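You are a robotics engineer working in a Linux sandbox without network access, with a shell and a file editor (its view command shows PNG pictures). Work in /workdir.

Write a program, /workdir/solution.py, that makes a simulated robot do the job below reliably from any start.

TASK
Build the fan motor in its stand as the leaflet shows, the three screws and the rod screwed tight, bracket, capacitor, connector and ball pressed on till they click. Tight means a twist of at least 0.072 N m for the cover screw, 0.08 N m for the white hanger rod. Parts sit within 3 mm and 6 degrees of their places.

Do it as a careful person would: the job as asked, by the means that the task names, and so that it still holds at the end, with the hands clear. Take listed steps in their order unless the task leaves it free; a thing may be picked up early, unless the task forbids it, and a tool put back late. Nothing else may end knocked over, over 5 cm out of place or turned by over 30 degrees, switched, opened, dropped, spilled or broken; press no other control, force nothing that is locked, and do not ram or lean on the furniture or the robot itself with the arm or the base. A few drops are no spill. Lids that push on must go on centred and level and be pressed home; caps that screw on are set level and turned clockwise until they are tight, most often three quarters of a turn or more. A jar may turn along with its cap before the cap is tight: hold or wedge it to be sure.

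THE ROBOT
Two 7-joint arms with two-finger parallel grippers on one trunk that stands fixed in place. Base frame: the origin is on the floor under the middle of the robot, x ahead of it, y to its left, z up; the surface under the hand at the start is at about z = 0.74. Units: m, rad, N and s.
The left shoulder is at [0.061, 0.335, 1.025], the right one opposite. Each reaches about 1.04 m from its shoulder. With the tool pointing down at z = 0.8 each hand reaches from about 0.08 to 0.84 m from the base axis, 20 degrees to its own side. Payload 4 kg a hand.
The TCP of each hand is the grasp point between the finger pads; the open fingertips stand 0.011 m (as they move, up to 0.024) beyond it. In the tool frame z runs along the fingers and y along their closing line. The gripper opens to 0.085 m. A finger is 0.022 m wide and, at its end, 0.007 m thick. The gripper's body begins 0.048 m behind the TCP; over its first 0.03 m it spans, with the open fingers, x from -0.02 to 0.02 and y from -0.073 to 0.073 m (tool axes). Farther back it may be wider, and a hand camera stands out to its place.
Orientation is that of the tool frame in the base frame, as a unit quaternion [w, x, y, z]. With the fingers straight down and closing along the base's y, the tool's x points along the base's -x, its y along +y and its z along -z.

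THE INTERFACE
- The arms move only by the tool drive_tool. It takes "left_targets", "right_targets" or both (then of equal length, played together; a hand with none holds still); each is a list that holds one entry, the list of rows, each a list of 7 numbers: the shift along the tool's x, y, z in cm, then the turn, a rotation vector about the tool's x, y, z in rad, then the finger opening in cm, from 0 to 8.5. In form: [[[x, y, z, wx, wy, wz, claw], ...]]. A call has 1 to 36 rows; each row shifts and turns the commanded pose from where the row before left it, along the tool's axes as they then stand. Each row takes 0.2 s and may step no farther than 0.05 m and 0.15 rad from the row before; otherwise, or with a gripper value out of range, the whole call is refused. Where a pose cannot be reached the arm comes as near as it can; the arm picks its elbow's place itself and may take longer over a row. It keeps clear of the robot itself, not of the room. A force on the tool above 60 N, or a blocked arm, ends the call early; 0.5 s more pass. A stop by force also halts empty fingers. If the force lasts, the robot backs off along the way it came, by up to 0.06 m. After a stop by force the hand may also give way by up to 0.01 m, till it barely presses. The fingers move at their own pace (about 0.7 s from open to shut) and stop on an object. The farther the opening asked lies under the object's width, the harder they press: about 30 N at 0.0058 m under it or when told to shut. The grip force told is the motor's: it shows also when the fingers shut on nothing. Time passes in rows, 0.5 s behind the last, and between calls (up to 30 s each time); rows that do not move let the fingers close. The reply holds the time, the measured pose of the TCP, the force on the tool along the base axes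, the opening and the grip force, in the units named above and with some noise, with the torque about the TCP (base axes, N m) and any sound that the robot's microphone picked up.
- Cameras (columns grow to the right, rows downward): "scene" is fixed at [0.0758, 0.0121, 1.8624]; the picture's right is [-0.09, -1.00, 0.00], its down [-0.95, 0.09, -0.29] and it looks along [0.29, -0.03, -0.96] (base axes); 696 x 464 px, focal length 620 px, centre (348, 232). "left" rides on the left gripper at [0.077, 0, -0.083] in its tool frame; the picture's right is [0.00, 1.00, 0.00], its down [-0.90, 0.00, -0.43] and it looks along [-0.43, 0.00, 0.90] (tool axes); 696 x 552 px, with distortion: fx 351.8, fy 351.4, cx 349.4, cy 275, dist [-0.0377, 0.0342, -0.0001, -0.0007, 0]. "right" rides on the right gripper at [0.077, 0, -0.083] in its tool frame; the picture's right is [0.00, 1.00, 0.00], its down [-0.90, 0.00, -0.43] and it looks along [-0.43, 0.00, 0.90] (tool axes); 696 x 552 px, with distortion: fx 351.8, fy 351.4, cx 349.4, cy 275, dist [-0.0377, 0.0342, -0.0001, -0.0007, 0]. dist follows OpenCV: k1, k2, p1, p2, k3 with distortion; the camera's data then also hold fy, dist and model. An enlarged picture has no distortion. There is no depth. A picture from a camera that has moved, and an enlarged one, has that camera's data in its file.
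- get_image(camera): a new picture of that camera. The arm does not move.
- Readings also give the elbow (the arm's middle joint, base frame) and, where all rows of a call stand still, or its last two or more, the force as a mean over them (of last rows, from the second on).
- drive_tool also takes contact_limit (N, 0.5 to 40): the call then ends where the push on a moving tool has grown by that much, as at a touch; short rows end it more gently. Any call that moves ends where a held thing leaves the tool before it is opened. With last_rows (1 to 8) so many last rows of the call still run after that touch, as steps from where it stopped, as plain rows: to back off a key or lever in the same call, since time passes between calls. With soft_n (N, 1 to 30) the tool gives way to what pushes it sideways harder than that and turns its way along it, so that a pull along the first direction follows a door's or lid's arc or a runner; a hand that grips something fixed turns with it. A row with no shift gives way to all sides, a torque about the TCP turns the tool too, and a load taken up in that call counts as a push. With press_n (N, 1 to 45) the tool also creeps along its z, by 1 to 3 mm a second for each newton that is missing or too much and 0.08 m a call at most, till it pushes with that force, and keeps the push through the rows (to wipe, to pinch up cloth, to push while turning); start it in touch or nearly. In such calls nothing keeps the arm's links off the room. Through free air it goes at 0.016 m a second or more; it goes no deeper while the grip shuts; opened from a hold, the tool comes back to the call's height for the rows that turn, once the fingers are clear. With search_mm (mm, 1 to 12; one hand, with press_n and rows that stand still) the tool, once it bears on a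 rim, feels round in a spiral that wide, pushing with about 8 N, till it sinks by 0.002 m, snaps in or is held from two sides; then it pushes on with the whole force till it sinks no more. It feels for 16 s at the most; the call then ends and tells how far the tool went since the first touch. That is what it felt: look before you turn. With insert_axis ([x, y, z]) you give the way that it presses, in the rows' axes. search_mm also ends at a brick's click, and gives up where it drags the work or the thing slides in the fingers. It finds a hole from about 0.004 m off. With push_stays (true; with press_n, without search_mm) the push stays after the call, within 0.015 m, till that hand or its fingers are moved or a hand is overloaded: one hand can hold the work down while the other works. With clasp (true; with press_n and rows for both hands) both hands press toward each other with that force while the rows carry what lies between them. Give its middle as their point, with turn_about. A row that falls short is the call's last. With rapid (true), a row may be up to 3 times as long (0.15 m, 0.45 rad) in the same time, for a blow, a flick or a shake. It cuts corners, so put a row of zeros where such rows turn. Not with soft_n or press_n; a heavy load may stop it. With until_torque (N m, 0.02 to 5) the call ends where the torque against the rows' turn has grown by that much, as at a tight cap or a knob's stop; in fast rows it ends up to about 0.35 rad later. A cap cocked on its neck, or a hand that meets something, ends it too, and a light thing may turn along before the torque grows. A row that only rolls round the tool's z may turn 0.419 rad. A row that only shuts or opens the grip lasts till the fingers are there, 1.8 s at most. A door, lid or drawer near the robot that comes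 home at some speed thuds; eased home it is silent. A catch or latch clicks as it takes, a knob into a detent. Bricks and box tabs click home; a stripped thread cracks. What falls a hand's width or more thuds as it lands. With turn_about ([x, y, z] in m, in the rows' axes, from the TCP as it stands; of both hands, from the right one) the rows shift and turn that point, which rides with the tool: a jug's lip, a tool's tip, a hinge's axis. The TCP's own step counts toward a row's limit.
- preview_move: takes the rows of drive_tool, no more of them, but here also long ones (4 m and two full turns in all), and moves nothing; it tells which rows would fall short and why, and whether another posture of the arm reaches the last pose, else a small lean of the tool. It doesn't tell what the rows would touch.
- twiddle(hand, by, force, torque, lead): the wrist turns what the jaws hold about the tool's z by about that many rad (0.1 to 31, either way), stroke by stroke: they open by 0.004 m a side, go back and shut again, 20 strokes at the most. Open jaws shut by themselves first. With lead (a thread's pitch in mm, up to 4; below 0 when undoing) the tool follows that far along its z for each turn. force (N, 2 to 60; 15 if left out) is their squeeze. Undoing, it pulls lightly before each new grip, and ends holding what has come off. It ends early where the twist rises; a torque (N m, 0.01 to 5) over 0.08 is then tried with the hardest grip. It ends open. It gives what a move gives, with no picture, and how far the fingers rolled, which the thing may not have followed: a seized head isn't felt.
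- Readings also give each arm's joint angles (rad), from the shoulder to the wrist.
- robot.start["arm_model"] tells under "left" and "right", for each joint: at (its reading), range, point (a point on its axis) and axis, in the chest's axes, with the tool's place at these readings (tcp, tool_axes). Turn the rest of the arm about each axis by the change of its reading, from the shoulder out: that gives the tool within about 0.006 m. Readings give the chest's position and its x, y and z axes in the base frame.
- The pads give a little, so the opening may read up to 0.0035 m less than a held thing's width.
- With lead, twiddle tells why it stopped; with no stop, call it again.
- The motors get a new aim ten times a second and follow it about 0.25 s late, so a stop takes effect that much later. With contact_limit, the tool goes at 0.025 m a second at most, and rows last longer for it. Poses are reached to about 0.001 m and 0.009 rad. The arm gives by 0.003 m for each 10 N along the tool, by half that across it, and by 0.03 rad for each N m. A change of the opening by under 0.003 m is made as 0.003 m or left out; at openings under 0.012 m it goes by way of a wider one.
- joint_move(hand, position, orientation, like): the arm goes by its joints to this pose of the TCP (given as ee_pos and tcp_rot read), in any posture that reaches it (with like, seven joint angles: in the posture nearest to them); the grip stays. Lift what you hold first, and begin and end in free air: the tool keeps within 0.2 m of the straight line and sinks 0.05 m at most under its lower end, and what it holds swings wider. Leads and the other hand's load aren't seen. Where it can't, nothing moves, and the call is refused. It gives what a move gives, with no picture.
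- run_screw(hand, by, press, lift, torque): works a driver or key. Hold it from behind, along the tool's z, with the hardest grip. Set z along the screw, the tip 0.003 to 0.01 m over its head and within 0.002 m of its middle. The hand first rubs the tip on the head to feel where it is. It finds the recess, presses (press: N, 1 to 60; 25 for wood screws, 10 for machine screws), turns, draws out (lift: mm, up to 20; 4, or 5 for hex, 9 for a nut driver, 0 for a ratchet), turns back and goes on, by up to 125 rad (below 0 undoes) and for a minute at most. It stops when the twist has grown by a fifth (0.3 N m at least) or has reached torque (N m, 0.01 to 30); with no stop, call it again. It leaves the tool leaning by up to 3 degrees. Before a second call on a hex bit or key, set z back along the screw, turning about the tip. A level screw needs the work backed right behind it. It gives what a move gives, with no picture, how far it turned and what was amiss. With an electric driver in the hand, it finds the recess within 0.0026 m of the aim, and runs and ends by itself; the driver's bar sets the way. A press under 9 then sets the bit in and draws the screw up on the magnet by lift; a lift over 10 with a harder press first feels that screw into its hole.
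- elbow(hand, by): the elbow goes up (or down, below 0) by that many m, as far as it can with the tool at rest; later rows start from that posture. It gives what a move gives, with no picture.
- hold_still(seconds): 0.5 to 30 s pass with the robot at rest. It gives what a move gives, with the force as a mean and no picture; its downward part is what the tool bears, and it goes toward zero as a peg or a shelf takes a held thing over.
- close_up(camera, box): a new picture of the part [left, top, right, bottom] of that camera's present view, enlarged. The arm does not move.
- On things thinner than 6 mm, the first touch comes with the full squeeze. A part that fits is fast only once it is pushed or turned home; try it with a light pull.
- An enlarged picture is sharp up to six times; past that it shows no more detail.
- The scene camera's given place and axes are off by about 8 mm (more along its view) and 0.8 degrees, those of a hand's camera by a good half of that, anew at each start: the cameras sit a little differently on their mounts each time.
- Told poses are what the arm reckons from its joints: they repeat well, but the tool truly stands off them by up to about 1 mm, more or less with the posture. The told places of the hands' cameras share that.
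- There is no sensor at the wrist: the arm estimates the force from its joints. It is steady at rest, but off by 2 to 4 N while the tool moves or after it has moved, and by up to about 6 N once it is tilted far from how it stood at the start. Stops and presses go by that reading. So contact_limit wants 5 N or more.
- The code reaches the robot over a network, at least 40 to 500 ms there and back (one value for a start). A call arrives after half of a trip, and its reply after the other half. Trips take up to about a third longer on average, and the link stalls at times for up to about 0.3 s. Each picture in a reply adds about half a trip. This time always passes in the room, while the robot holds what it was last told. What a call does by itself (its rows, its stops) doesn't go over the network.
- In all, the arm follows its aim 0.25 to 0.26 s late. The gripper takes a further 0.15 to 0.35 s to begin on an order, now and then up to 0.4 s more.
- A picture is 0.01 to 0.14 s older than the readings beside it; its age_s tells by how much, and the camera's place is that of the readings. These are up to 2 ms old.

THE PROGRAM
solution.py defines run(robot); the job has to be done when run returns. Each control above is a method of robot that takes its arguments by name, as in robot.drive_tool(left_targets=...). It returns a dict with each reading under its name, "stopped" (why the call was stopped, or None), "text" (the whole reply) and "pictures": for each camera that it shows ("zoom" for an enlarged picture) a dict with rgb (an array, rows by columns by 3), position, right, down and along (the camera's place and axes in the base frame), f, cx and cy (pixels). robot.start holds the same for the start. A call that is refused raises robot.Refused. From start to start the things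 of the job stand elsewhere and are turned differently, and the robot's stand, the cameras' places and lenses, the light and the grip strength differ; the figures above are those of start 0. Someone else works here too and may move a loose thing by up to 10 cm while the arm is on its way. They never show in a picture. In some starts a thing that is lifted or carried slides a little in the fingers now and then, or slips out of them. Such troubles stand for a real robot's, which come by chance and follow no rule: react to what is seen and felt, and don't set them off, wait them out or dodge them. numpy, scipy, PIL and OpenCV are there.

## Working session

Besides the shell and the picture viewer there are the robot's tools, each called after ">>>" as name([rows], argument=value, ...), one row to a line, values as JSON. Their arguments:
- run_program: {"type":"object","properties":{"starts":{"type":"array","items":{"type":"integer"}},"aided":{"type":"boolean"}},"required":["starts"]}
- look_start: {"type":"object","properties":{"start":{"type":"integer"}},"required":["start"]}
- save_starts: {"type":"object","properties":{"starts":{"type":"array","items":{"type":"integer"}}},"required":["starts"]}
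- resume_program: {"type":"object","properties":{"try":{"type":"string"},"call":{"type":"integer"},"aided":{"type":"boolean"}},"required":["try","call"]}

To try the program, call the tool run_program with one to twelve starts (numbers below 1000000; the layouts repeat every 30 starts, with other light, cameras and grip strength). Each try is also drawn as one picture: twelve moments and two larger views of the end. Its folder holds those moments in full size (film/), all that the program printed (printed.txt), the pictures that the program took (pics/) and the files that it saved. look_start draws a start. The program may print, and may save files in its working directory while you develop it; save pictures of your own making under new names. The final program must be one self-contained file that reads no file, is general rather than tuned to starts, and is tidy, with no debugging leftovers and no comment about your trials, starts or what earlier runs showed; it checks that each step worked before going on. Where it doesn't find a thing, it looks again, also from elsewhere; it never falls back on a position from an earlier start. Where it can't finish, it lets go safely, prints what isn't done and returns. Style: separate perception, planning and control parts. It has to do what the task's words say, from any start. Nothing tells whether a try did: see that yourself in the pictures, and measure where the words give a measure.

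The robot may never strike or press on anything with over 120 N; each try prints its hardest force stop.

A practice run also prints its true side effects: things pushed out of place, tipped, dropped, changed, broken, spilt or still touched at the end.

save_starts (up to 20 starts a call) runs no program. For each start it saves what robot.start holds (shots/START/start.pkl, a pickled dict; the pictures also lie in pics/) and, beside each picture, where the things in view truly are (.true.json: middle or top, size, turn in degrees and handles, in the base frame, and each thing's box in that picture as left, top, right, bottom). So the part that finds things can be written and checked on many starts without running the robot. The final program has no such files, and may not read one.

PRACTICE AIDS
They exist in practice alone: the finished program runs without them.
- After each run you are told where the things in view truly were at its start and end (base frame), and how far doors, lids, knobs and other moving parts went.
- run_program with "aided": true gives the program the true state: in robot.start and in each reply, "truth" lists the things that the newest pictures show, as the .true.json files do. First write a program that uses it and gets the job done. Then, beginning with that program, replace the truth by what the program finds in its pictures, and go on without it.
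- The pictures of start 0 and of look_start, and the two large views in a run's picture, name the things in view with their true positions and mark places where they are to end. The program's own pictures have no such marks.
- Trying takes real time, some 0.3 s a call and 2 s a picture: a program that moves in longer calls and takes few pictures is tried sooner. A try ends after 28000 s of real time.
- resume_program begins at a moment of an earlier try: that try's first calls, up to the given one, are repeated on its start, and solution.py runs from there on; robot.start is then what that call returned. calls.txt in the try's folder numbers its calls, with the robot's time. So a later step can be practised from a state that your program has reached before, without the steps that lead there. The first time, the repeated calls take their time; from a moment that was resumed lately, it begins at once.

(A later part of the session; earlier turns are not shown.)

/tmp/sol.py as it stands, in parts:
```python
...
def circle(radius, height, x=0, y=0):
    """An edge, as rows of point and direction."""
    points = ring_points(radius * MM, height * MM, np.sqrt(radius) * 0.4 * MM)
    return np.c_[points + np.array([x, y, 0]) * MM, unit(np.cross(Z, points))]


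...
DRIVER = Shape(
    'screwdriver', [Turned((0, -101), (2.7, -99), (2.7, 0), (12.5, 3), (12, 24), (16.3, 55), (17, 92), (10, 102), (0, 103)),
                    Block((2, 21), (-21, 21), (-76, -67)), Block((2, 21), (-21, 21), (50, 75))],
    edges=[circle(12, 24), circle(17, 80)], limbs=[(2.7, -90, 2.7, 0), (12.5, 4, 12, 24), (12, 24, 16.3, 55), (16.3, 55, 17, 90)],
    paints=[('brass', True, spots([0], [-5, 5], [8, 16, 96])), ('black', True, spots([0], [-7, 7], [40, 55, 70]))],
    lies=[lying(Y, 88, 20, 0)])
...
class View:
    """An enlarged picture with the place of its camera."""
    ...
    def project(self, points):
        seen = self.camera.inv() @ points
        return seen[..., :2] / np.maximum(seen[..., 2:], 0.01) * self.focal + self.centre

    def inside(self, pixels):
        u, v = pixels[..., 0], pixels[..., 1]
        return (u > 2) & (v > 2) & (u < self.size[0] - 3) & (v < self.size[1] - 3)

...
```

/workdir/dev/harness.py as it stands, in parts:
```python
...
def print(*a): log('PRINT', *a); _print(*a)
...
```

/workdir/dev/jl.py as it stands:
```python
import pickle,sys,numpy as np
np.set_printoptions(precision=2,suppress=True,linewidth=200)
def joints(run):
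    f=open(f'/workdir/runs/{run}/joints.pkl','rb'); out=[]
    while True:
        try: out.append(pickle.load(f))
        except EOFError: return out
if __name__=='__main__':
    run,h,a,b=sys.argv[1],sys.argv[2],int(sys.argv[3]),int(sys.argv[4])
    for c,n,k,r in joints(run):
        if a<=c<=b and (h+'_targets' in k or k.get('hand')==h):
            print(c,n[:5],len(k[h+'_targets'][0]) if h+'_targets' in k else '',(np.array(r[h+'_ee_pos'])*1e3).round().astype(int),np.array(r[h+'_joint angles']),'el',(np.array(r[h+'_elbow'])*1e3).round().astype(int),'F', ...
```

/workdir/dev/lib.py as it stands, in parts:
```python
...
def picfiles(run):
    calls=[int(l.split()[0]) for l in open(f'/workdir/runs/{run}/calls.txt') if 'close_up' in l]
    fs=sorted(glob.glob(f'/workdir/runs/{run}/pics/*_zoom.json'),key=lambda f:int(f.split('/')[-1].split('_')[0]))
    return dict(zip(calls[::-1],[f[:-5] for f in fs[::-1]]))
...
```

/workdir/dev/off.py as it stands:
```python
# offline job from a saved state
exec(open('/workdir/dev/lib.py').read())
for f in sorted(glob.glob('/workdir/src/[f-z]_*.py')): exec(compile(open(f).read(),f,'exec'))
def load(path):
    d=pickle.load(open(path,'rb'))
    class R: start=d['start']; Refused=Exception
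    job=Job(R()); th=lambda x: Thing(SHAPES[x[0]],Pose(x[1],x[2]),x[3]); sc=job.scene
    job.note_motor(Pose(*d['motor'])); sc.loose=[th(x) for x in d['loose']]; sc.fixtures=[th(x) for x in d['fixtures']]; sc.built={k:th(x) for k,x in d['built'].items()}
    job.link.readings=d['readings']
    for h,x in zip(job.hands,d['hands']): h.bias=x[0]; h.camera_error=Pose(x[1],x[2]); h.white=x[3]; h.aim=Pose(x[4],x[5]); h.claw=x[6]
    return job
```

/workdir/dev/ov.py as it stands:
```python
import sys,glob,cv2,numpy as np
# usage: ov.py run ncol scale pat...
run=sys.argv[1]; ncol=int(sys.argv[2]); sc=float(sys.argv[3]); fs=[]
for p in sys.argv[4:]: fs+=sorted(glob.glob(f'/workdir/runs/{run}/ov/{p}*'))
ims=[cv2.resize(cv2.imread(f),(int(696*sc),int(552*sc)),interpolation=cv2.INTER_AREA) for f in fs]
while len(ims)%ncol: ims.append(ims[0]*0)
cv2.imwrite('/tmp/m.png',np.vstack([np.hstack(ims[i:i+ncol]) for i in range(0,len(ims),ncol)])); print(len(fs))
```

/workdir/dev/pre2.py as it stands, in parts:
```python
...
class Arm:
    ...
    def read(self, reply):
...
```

View /tmp/m1.png

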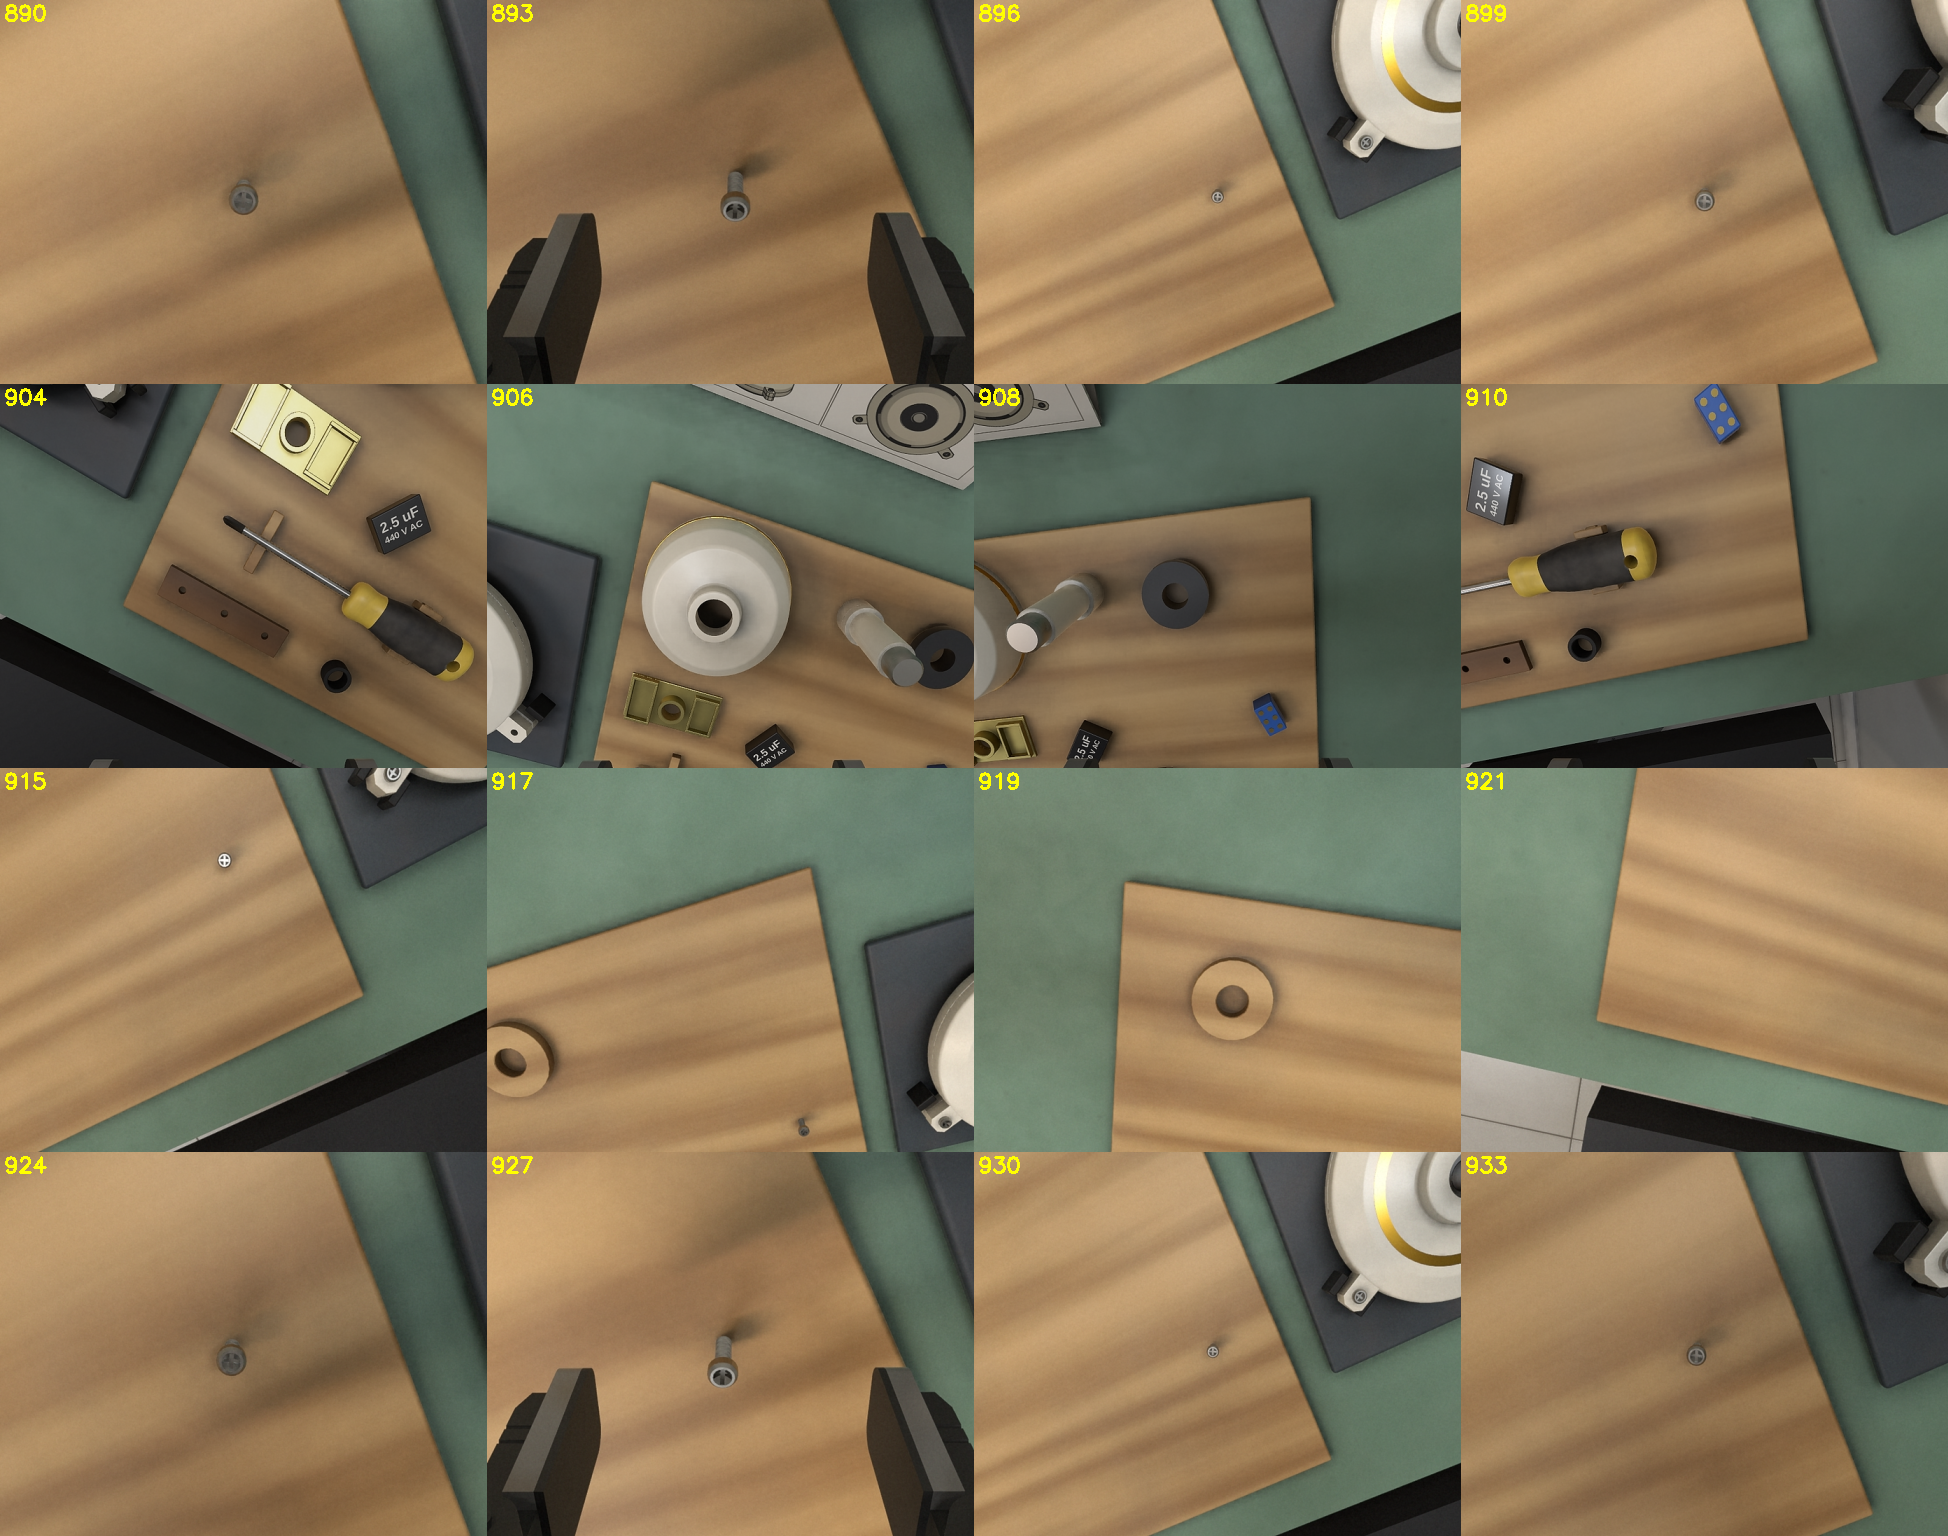

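View /tmp/m2.png

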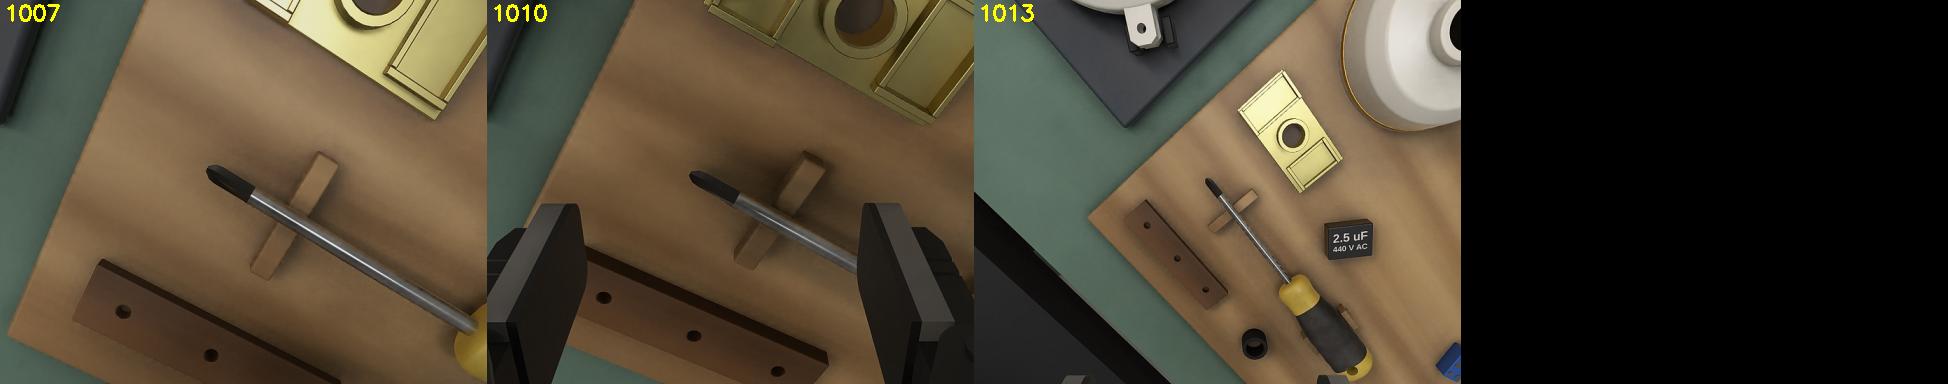

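```bash
cd /workdir && cat > /tmp/t.py <<'E'
exec(open('/workdir/dev/off.py').read())
ims=[]
for run in ['031_start4','031_start1','031_start19','031_start22','031_start8','031_start14']:
    st=sorted(glob.glob(f'runs/{run}/state_*.pkl'))[0]; job=load(st)
    d=[t for t in job.scene.fixtures if t.shape is DRIVER]
    print(run,[(t.shape.name,(t.middle*1e3).round(),round(t.quality,2)) for t in job.scene.fixtures], job.scene.motor.p)
    if not d: continue
    d=d[0]; h=job.hands[1]; best=None
    for c,f in picfiles(run).items():
        p=json.load(open(f+'.json'))
        if c>80 or p['position'][1]>job.scene.motor.p[1]: continue
        p['rgb']=np.array(Image.open(f+'.png').convert('RGB')); p['position']=np.array(p['position'])+h.bias
        v=View(p,h.camera_error,h.white); n=v.inside(v.project(d.skin)).mean()
        if best is None or n>best[0]: best=n,v
    v=best[1]; im=np.ascontiguousarray(v.rgb[:,:,::-1]).astype(np.uint8)
    for u in v.project(d.skin): cv2.circle(im,(int(u[0]),int(u[1])),1,(0,0,255),-1)
    ims.append(im)
while len(ims)%3: ims.append(ims[0]*0)
cv2.imwrite('/tmp/m.png',np.vstack([np.hstack(ims[i:i+3]) for i in range(0,len(ims),3)]))
E
python3 /tmp/t.py
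```

```text
031_start4 [('leaflet', array([612.,  90., 864.]), 1.0), ('screwdriver', array([ 346., -259.,  768.]), np.float64(0.55)), ('screw strip', array([ 288., -182.,  752.]), np.float64(0.49))] [0.42 0.01 0.78]
031_start1 [('leaflet', array([762., 237., 864.]), 1.0), ('screwdriver', array([ 497., -104.,  769.]), np.float64(0.48)), ('screw strip', array([437., -33., 752.]), np.float64(0.61))] [0.57 0.16 0.78]
031_start19 [('leaflet', array([763., 186., 864.]), 1.0), ('screwdriver', array([ 497., -156.,  769.]), np.float64(0.54)), ('screw strip', array([439., -84., 752.]), np.float64(0.69))] [0.57 0.11 0.78]
031_start22 [('leaflet', array([763.,  86., 864.]), 1.0), ('screwdriver', array([ 498., -252.,  768.]), np.float64(0.68)), ('screw strip', array([ 439., -183.,  752.]), np.float64(0.71))] [0.57 0.01 0.78]
031_start8 [('leaflet', array([612., 136., 864.]), 1.0), ('screwdriver', array([ 346., -204.,  768.]), np.float64(0.54)), ('screw strip', array([ 289., -134.,  752.]), np.float64(0.6))] [0.42 0.06 0.78]
031_start14 [('leaflet', array([713., 133., 863.]), 1.0), ('screwdriver', array([ 443., -210.,  768.]), np.float64(0.54)), ('screw strip', array([ 387., -133.,  752.]), np.float64(0.73))] [0.52 0.06 0.78]
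```

View /tmp/m.png

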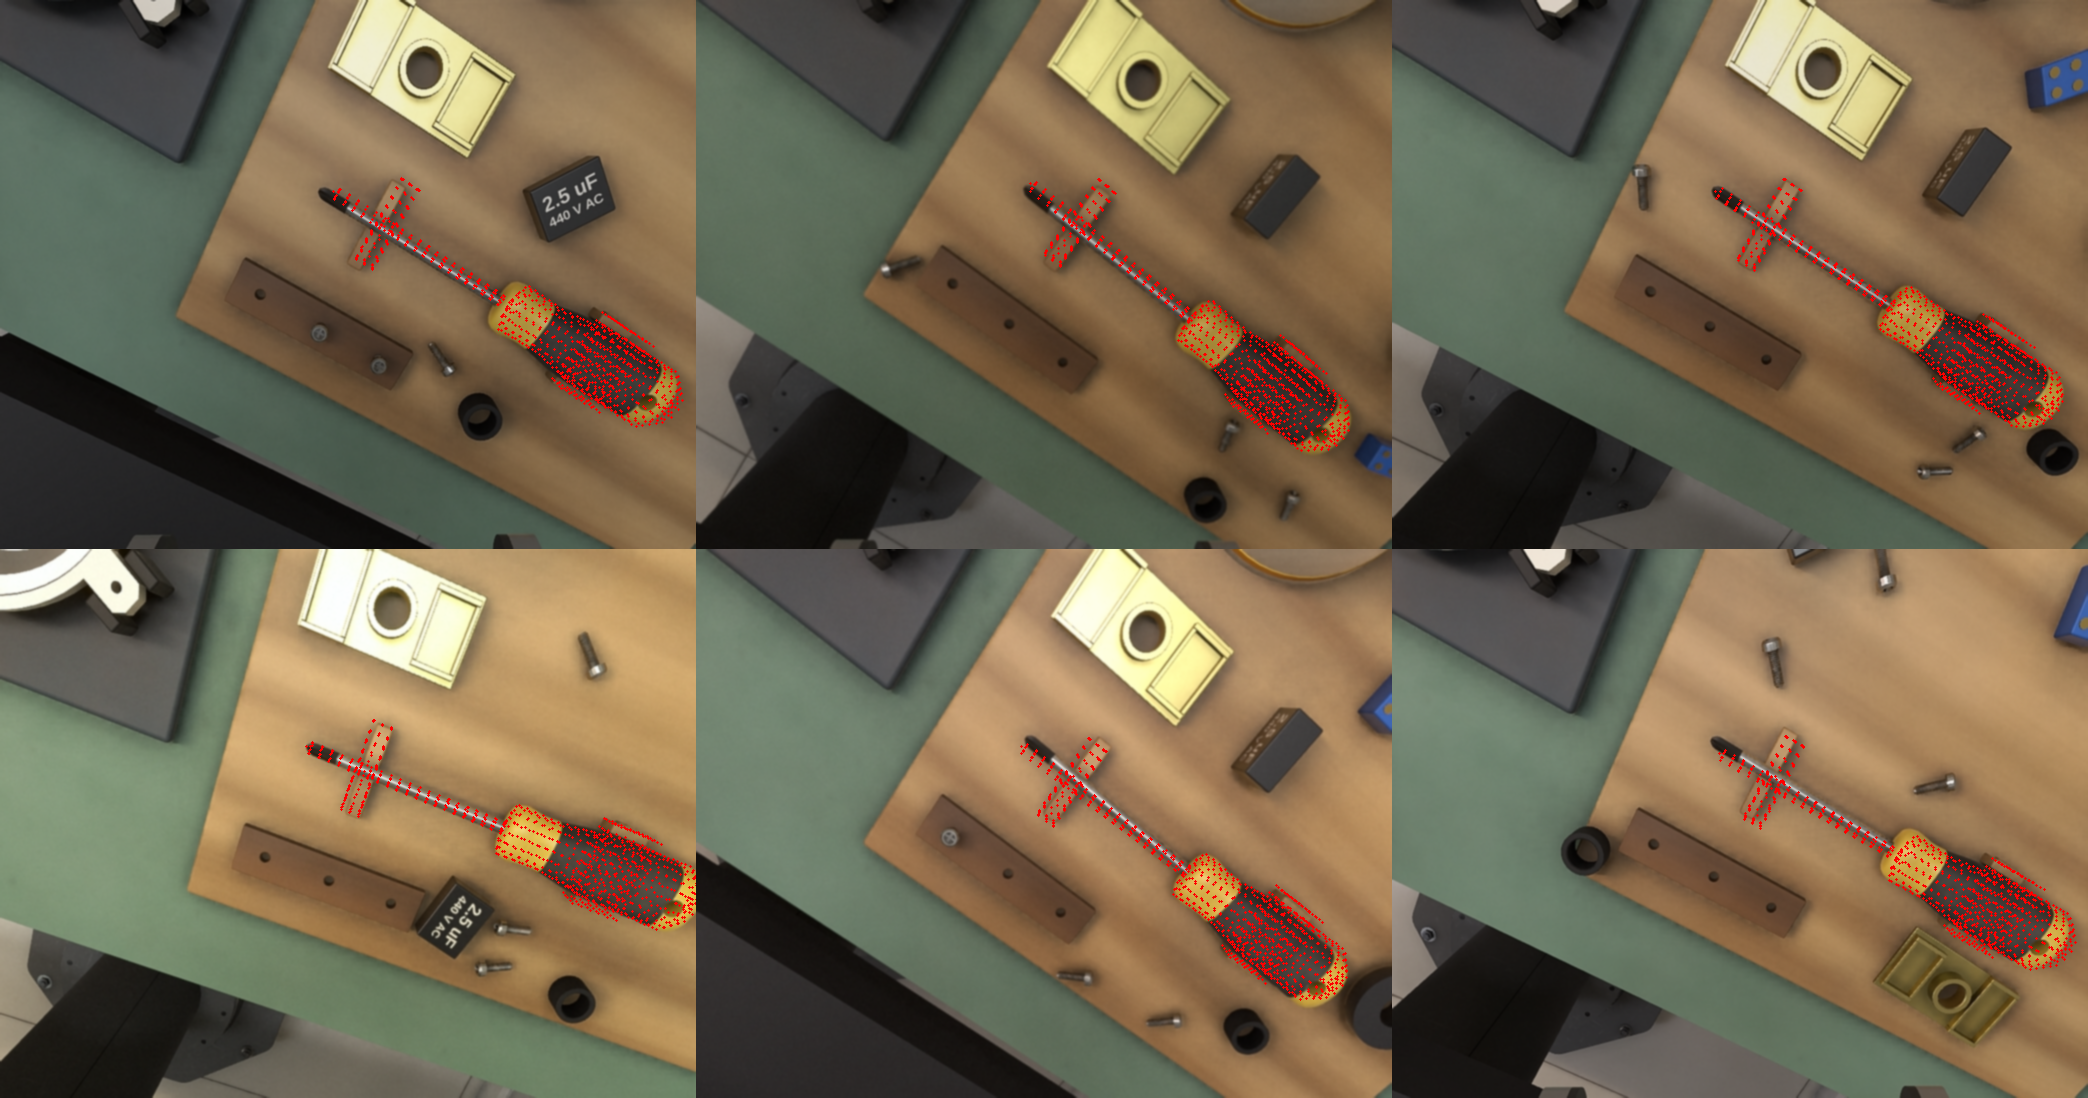

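```bash
cd /workdir && W=200 dev/lg 031_start4 225 290 "spotted\|  moved\|sank"; W=200 dev/lg 031_start4 385 395 "spotted\|  moved\|sank"; W=200 dev/lg 031_start4 490 640 "spotted\|  moved\|sank"; ls runs/031_start4/ov | grep "mate_upper_cover" | head -8; python3 dev/ov.py 031_start4 3 1 $(ls runs/031_start4/ov | grep "mate_upper_cover" | sed -n '3,8p' | cut -c1-8)
```

```text
 229 449 inspect upper bearing miss (-0.1 0.1 0.0) [0.92, 0.25] free (0 0.8 1.6) tilt 5.4 [0.91, 0.39] truth d(0.9 1.0 0.9) t0 y-8.0
 229 449 ===== upper cover cpu 42 21:57
 235 456 examined left upper cover q 0.59 (457.5 216.8 766.8) tilt 0.1 yaw 1.3 moved (-0.1 -0.3 0.0) truth d(-9.5 -1.2 0.8) t0 y-90.0
 235 456 grasp work left in footing (0.0 0.0 47.1) lean 0 tilt 0 roll 2 open 59.00
 239 462 hover (0.5 1.5 0.1) edge 0.92
 242 469 picked opening 45.20 in hand (-0.6 0.0 47.3) grip 34.40
 251 486 regard upper cover shift (0.2 0.0 0) turn 0 edges [0.83, 0.31] spot (0.4 0 -0.9) (-0.1 0.1 0.4) q 0.63 eye -98 truth d(-9.1 -0.1 0.5) t0 y-90.0
 251 486 remeasured lower cover (0.2 0.9 0) yaw 1.2 edges [0.76]
 254 495 over seat 0.20
 262 506 inspect upper cover miss (0.5 0.5 0.0) [0.91, 0.37] free (0.4 -0.2 1.4) tilt 0.1 [0.92, 0.34] truth d(-9.1 1.1 0.7) t0 y-91.0
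 262 506 ===== screw 1 cpu 44 21:57
 270 522 examined right screw q 0.60 (288.6 -182.3 758.4) yaw 0.0 moved (1.2 -0.1 0.0) truth d(0.6 0.7 0.4) t0 y-90.0
 270 522 grasp work right in footing (0 0.0 36.5) lean 0 tilt 0 roll 12 open 22.80
 274 527 hover (-0.2 0.5 0.0) edge 0.64
 277 533 picked opening 8.80 in hand (0.6 0.0 36.7) grip 35.20
 288 560 regard screw shift (-0.5 -0.4 0.0) turn 0 edges [0.66, 0.3] spot (-0.4 -1.9 0.0) (2.3 -1.4 0.0) q 0.49 eye 178 truth d(0.8 0.7 -0.3) t1 y-150.0
 288 560 remeasured upper cover (-0.1 0.4 0) yaw -1.0 edges [0.37]
 387 823 over seat 4.10
 395 836 gauged 3.70
 505 1106 passed; in hand (-0.2 0.0 35.9) opening 8.80
 507 1110 !! drive_tool ['heard: thud', 'stopped in row 9 (right hand): the held thing left the tool; the commanded pose is now the measured one']
 507 1110 PRINT screw 3: the right hand was stopped: stopped in row 9 (right hand): the held thing left the tool; the commanded pose is now the measured one
 517 1128 recognised 1 of 1 screw 0.47 468,155;
 523 1134 examined left screw q 0.44 (469.2 154.9 751.7) tilt 81.0 yaw 156.3 moved (0.4 -0.5 0) truth d(0.2 1.9 0.7) t81 y-146.0
 523 1134 grasp pass left in footing (-13.0 0.0 24.6) lean 0 tilt 0 roll -0 open 19.00
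 527 1139 hover (-0.7 -1.0 0.0) edge 0.43
 531 1147 picked opening 4.00 in hand (-4.3 0.0 22.9) grip 30.60
 547 1181 passed; in hand (-0.3 0.0 36.7) opening 8.80
 558 1210 regard screw shift (-0.2 -0.9 -1.8) turn 0.0 edges [0.59, 0.28] spot (0.3 -2.0 -2.5) (1.8 -0.7 0.0) q 0.40 eye 179 truth d(0.0 1.6 -0.4) t2 y-105.0
 558 1210 remeasured upper cover (-1.7 -0.9 0.0) yaw 2.2 edges [0.18]
 561 1215 over seat 15.10
 570 1238 regard screw shift (0.0 0.2 0.0) turn 0 edges [0.57, 0.26] spot (0.4 -0.6 -0.5) (0.9 -0.8 0) q 0.45 eye 178 truth d(0.1 1.5 0.3) t2 y-103.0
 570 1238 remeasured upper cover (0.1 0 0.0) yaw 2.3 edges [0.17]
 573 1243 over seat 15.00
 582 1266 regard screw shift (-0.1 -0.4 0) turn 0 edges [0.53, 0.2] spot (3.0 -0.2 -4.4) (-0.5 -2.7 0.0) q 0.40 eye 177 truth d(0.1 1.4 -0.7) t2 y-102.0
 582 1266 remeasured upper cover (0.1 -0.1 0.0) yaw 2.3 edges [0.17]
 585 1271 over seat 15.10
 594 1295 regard screw shift (0.9 -0.3 0) turn 0.0 edges [0.26, 0.54] spot (0.6 -0.7 -0.4) (1.2 0 0.0) q 0.40 eye 177 truth d(1.7 1.6 -0.4) t2 y-102.0
 594 1295 remeasured upper cover (-0.1 -0.2 0.0) yaw 2.3 edges [0.17]
 597 1300 over seat 15.10
 606 1323 regard screw shift (-0.7 0.1 0) turn 0 edges [0.35, 0.42] spot (0.0 -0.4 -0.8) (-3.1 -1.2 0) q 0.42 eye 177 truth d(0.8 2.1 -0.7) t2 y-102.0
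 606 1323 remeasured upper cover (-0.1 0.0 0.0) yaw 2.3 edges [0.17]
 609 1328 over seat 15.00
 618 1352 regard screw shift (0.5 0 0) turn 0.0 edges [0.25, 0.42] spot (0.5 -0.2 -0.8) (-0.3 -1.4 0.0) q 0.38 eye 177 truth d(1.7 2.3 -0.4) t2 y-102.0
 618 1352 remeasured upper cover (0.1 0.3 0.0) yaw 2.3 edges [0.17]
 621 1356 over seat 14.90
 630 1380 regard screw shift (-0.2 -0.1 0) turn 0.0 edges [0.33, 0.47] spot (0.1 -0.3 -1.0) (-0.7 -1.1 0) q 0.42 eye 177 truth d(1.0 1.8 -0.1) t3 y-102.0
 630 1380 remeasured upper cover (-0.3 0 0.0) yaw 2.3 edges [0.17]
 633 1385 over seat 14.90
0262_047_mate_upper_cover.jpg
0262_048_mate_upper_cover.jpg
0288_054_mate_upper_cover.jpg
0384_064_mate_upper_cover.jpg
0558_086_mate_upper_cover.jpg
0570_089_mate_upper_cover.jpg
0582_092_mate_upper_cover.jpg
0594_095_mate_upper_cover.jpg
6
```

View /tmp/m.png

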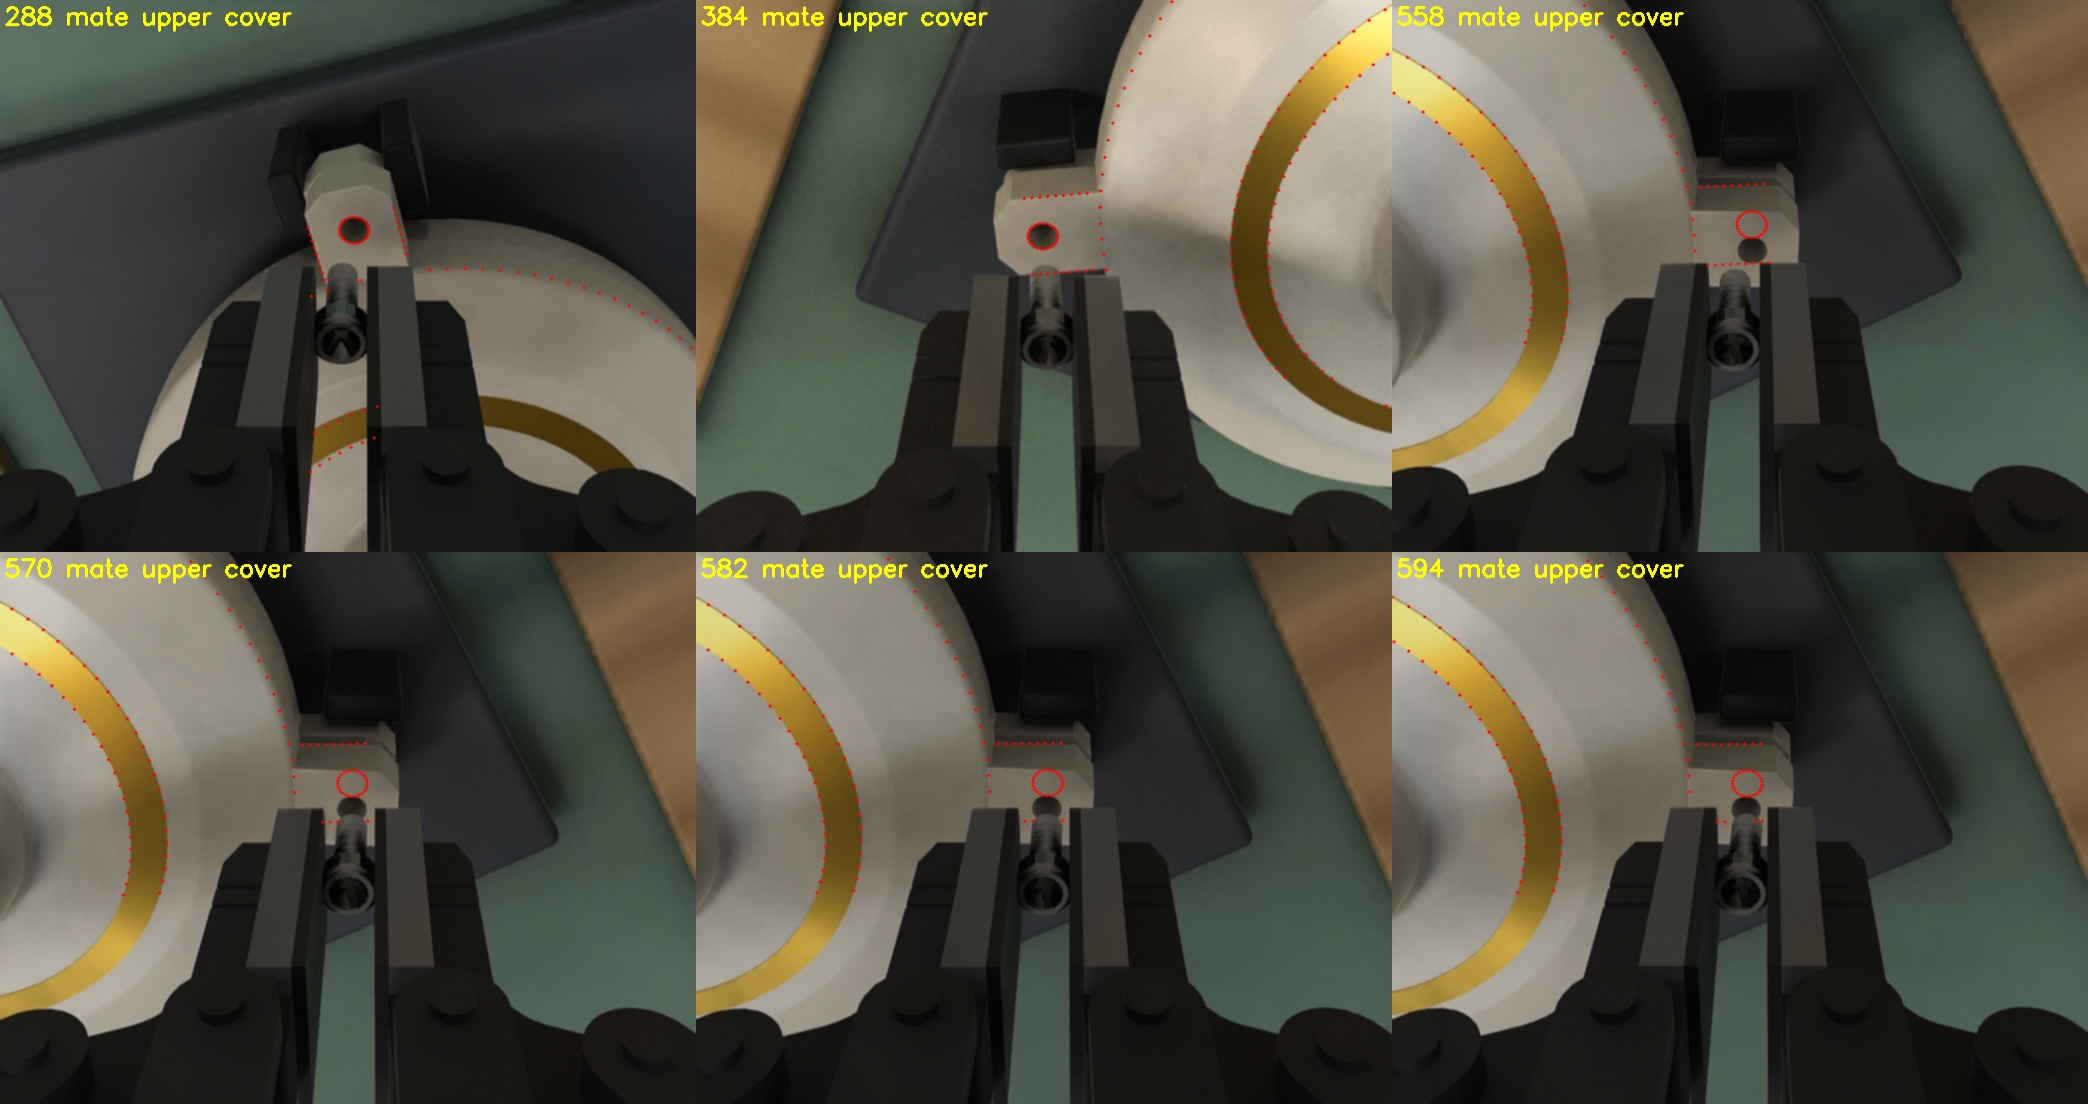

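```bash
cd /workdir && W=200 dev/lg 031_start19 232 275 "spotted\|  moved"; python3 dev/jl.py 031_start19 left 245 264; python3 dev/ov.py 031_start19 3 1 $(ls runs/031_start19/ov | grep "^02[56]" | cut -c1-8); grep -h "regard upper cover" -A4 runs/0{29,30,31}_*/log.txt | grep "regard\|over seat\|remeas" | sed 's/  */ /g' | cut -c1-170
```

```text
 233 424 inspect upper bearing miss (-0.2 -1.0 0.0) [0.54, 0.9] free (-0.6 2.2 1.6) tilt 9.6 [0.92, 0.59] truth d(0.4 -2.2 1.5) t0 y-29.0
 233 424 ===== upper cover cpu 40 21:57
 239 431 examined left upper cover q 0.83 (608.6 317.0 767.3) yaw 0.7 moved (0.1 0.8 0) truth d(-8.4 -1.0 1.3) t0 y-90.0
 239 431 grasp work left in footing (0.0 0.0 47.1) lean 0 tilt 0 roll 2 open 59.00
 243 436 hover (0.2 -0.3 0.1) edge 0.91
 244 440 sank left left 0.00 at (608.6 317.0 796.9)
 246 443 picked opening 45.90 in hand (-0.1 0.0 47.8) grip 37.90
 255 460 regard upper cover shift (0.6 1.0 0) turn 0 edges [0.85, 0.65] spot (0.9 1.2 -0.8) (0.4 0.0 0.3) q 0.82 eye -110 truth d(-9.1 -2.0 0.7) t0 y-90.0
 255 460 remeasured lower cover (-0.6 -0.2 0.0) yaw 0.6 edges [0.89]
 258 467 sank left left 10.30 at (569.0 106.3 832.1)
 258 467 over seat 2.30
 266 478 inspect upper cover miss (-0.5 -1.1 0.0) [0.66, 0.72] free (0.2 -0.3 0.9) [0.65, 0.73] truth d(-8.6 -1.4 1.3) t0 y-93.0
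 266 478 ===== screw 1 cpu 42 21:57
 274 492 examined right screw q 0.77 (480.0 -23.0 752.3) tilt 81.0 yaw 30.5 moved (0.5 -0.4 8.0) truth d(1.0 -1.0 1.3) t81 y151.0
 274 492 grasp pass right in footing (-13.0 0.0 24.6) lean 0 tilt 0 roll -6 open 19.00
245 drive 2 [609 317 797] [ 0.14  0.83  0.21  1.46 -0.2   0.88  0.12] el [ 369  292 1308] F [ 0 -3  2] o45.9
246 drive 5 [608 317 827] [ 0.14  0.78  0.22  1.44 -0.19  0.94  0.11] el [ 355  293 1322] F [ 2 -3 -3] o45.9
247 drive 5 [608 316 936] [ 0.15  0.65  0.23  1.29 -0.15  1.21  0.08] el [ 315  297 1358] F [ 1 -2 -3] o45.9
248 drive 8 [570 105 936] [ 0.54  0.68  0.24  1.25 -0.16  1.23 -0.31] el [ 290  198 1352] F [ 2  0 -4] o45.9
249 drive 3 [570 106 915] [ 0.54  0.69  0.24  1.29 -0.16  1.18 -0.3 ] el [ 295  196 1347] F [ 0 -1 -2] o45.9
256 drive 1 [568 106 909] [ 0.54  0.7   0.23  1.31 -0.16  1.16 -0.3 ] el [ 295  195 1346] F [ 1 -1 -2] o45.9
257 drive 24 [569 106 832] [ 0.53  0.79  0.21  1.4  -0.18  0.97 -0.29] el [ 322  183 1320] F [ 0  1 -2] o45.6
258 drive 5 [569 106 832] [ 0.53  0.79  0.21  1.4  -0.18  0.97 -0.29] el [ 322  183 1320] F [ 0  1 -2] o45.6
259 drive 2 [569 106 832] [ 0.53  0.79  0.21  1.4  -0.18  0.97 -0.29] el [ 322  183 1320] F [0 1 0] o53.1
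260 drive 5 [569 106 862] [ 0.53  0.75  0.22  1.37 -0.17  1.04 -0.3 ] el [ 311  189 1332] F [ 0  0 -2] o53.1
261 drive 6 [568 106 997] [ 0.53  0.63  0.23  1.14 -0.14  1.39 -0.33] el [ 277  209 1365] F [-1 -2 -2] o60.3
262 drive 8 [553 112 997] [ 0.48  0.58  0.13  1.21 -0.07  1.35  0.05] el [ 269  227 1375] F [ 1 -1 -2] o60.3
264 drive 5 [636  76 996] [ 0.45  0.85  0.12  0.72 -0.09  1.58  0.04] el [ 346  196 1303] F [ 1 -1  0] o60.3
5
 233 491 regard upper cover shift (-0.1 0.0 -0.0) turn -0.5 edge 0.83 free (0.2 -0.4) 0.2 0.83 truth d(-9.7 0.3 0.2) t0 y-90.0
 233 491 remeasured lower cover (0.1 -0.3 0.0) tilt 0.0 yaw 0.4 edges [0.76]
 236 501 over seat 0.20
 236 501 over seat 0.20
 231 528 regard upper cover shift (-0.2 0.0 0.0) turn -0.3 edge 0.61 free (-0.2 0.7) -0.5 0.59 truth d(-9.1 0.5 0.0) t0 y-90.0
 231 528 remeasured lower cover (-0.2 -0.3 -0.0) tilt 0.0 yaw 0.3 edges [0.68]
 234 539 over seat 0.10
 234 539 over seat 0.10
 256 457 regard upper cover shift (0.1 -0.0 -0.0) turn -0.5 edge 0.82 free (0.3 -0.6) 0.3 0.86 truth d(-8.9 0.0 -0.5) t0 y-90.0
 256 457 remeasured lower cover (-0.1 0.9 0.0) tilt 0.0 yaw 0.9 edges [0.75]
 259 466 over seat 0.00
 259 466 over seat 0.00
 266 437 regard upper cover shift (0.4 0.0 -0.0) turn -0.2 edge 0.85 free (0.2 -0.5) 0.2 0.86 truth d(-8.6 -0.1 0.3) t0 y-90.0
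 266 437 remeasured lower cover (-0.8 0.4 -0.0) tilt 0.0 yaw 0.7 edges [0.72]
 269 445 over seat 0.30
 269 445 over seat 0.30
 287 588 regard upper cover shift (0.0 0.1 -0.0) turn -0.0 edges [0.87, 0.56] spot (0.4 0.5 -1.3) (0.2 0.2 0.3) q 0.86 eye 175 truth d(-10.2 -0.9 -0.1) t0 y-90.0
 287 588 remeasured lower cover (0.2 0.4 -0.0) tilt 0.0 yaw 0.3 edges [0.87]
 290 598 over seat 0.30
 268 572 regard upper cover shift (-0.0 1.3 -0.0) turn -0.0 edges [0.83, 0.3] spot (-0.0 1.3 -0.4) (-0.1 -0.2 -0.3) q 0.56 eye -110 truth d(-8.8 -1.3 0.8) t0 y-90.0
 268 572 remeasured lower cover (-0.3 -1.0 -0.0) tilt 0.0 yaw 0.6 edges [0.8]
 271 582 over seat 0.00
 322 644 regard upper cover shift (0.3 0.2 -0.0) turn 0.1 edges [0.78, 0.43] spot (1.2 0.8 -1.3) (0.2 0.1 0.9) q 0.76 eye -111 truth d(-10.0 -0.9 -0.2) t0 y-90.0
 322 644 remeasured lower cover (-0.6 -0.5 0.0) tilt 0.0 yaw 0.6 edges [0.71]
 325 653 over seat 0.30
 280 472 regard upper cover shift (0.2 0.2 -0.0) turn -0.0 edges [0.81, 0.74] spot (-0.3 0.1 -0.6) (0.1 0.4 -0.3) q 0.78 eye -125 truth d(-9.2 -0.9 -0.2) t0 y-90.0
 280 472 remeasured lower cover (-0.4 -0.6 -0.0) tilt 0.0 yaw 0.5 edges [0.66]
 283 480 over seat 0.20
 253 495 regard upper cover shift (0.3 0.3 -0.0) turn -0.2 edges [0.88, 0.76] spot (0.5 0.7 -0.5) (0.5 -0.2 0.1) q 0.85 eye -126 truth d(-10.0 -0.3 0.5) t0 y-90.0
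 253 495 remeasured lower cover (-0.3 0.1 -0.0) tilt 0.0 yaw 0.5 edges [0.76]
 256 504 over seat 0.20
 254 542 regard upper cover shift (0.6 0.9 -0.0) turn -0.0 edges [0.84, 0.55] spot (-0.6 0.6 -0.7) (0.1 0.4 0.4) q 0.67 eye -111 truth d(-8.6 -1.1 -0.3) t0 y-90.0
 254 542 remeasured lower cover (-1.0 -0.4 0.0) tilt 0.0 yaw 0.5 edges [0.65]
 257 552 over seat 0.20
 251 441 regard upper cover shift (0.2 -0.1 -0.0) turn -0.0 edges [0.82, 0.83] spot (0.2 0.4 -0.4) (0.2 -0.0 -0.2) q 0.83 eye -110 truth d(-10.4 -0.1 0.3) t0 y-90.0
 251 441 remeasured lower cover (0.5 0.3 0.0) tilt 0.0 yaw -0.5 edges [0.75]
 254 449 over seat 0.00
 256 561 regard upper cover shift (0.5 0.6 -0.0) turn 0.2 edges [0.77, 0.35] spot (0.7 0.7 -0.5) (-0.1 0.2 0.8) q 0.55 eye -109 truth d(-8.9 -0.1 0.5) t0 y-89.0
 256 561 remeasured lower cover (0.3 0.1 -0.0) tilt 0.0 yaw -0.3 edges [0.84]
 259 572 over seat 0.00
 255 460 regard upper cover shift (0.6 1.0 -0.0) turn -0.0 edges [0.85, 0.65] spot (0.9 1.2 -0.8) (0.4 0.0 0.3) q 0.82 eye -110 truth d(-9.1 -2.0 0.7) t0 y-90.0
 255 460 remeasured lower cover (-0.6 -0.2 0.0) tilt 0.0 yaw 0.6 edges [0.89]
 258 467 over seat 2.30
 300 619 regard upper cover shift (0.4 0.9 -0.0) turn -0.0 edges [0.77, 0.41] spot (0.1 0.1 0.2) (-0.8 -0.0 0.8) q 0.64 eye -110 truth d(-9.6 -1.4 -0.3) t0 y-90.0
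 300 619 remeasured lower cover (-0.5 -1.0 0.0) tilt 0.0 yaw 0.8 edges [0.71]
 303 629 over seat 0.30
 252 498 regard upper cover shift (-0.1 -0.4 -0.0) turn -0.3 edges [0.81, 0.43] spot (-1.8 -0.5 -0.1) (-0.2 0.5 -0.6) q 0.61 eye -111 truth d(-8.7 0.4 0.2) t0 y-90.0
 252 498 remeasured lower cover (0.1 -0.3 -0.0) tilt 0.0 yaw 0.1 edges [0.77]
 255 507 over seat 0.20
 251 486 regard upper cover shift (0.2 0.0 -0.0) turn -0.0 edges [0.83, 0.31] spot (0.4 -0.0 -0.9) (-0.1 0.1 0.4) q 0.63 eye -98 truth d(-9.1 -0.1 0.5) t0 y-90.0
 251 486 remeasured lower cover (0.2 0.9 -0.0) tilt 0.0 yaw 1.2 edges [0.76]
 254 495 over seat 0.20
 269 482 regard upper cover shift (0.8 0.6 -0.0) turn -0.0 edges [0.85, 0.45] spot (0.7 0.7 -0.1) (0.1 -0.3 -0.2) q 0.66 eye -125 truth d(-8.9 -1.0 1.1) t0 y-90.0
 269 482 remeasured lower cover (-0.6 -0.5 -0.0) tilt 0.0 yaw 0.8 edges [0.65]
 272 489 over seat 0.00
 249 453 regard upper cover shift (0.5 1.1 -0.0) turn -0.0 edges [0.83, 0.64] spot (0.7 1.2 -0.3) (0.3 -0.3 0.2) q 0.77 eye -110 truth d(-9.0 -1.2 -0.2) t0 y-90.0
 249 453 remeasured lower cover (-0.0 0.4 0.0) tilt 0.0 yaw 0.8 edges [0.81]
 252 461 over seat -0.20
```

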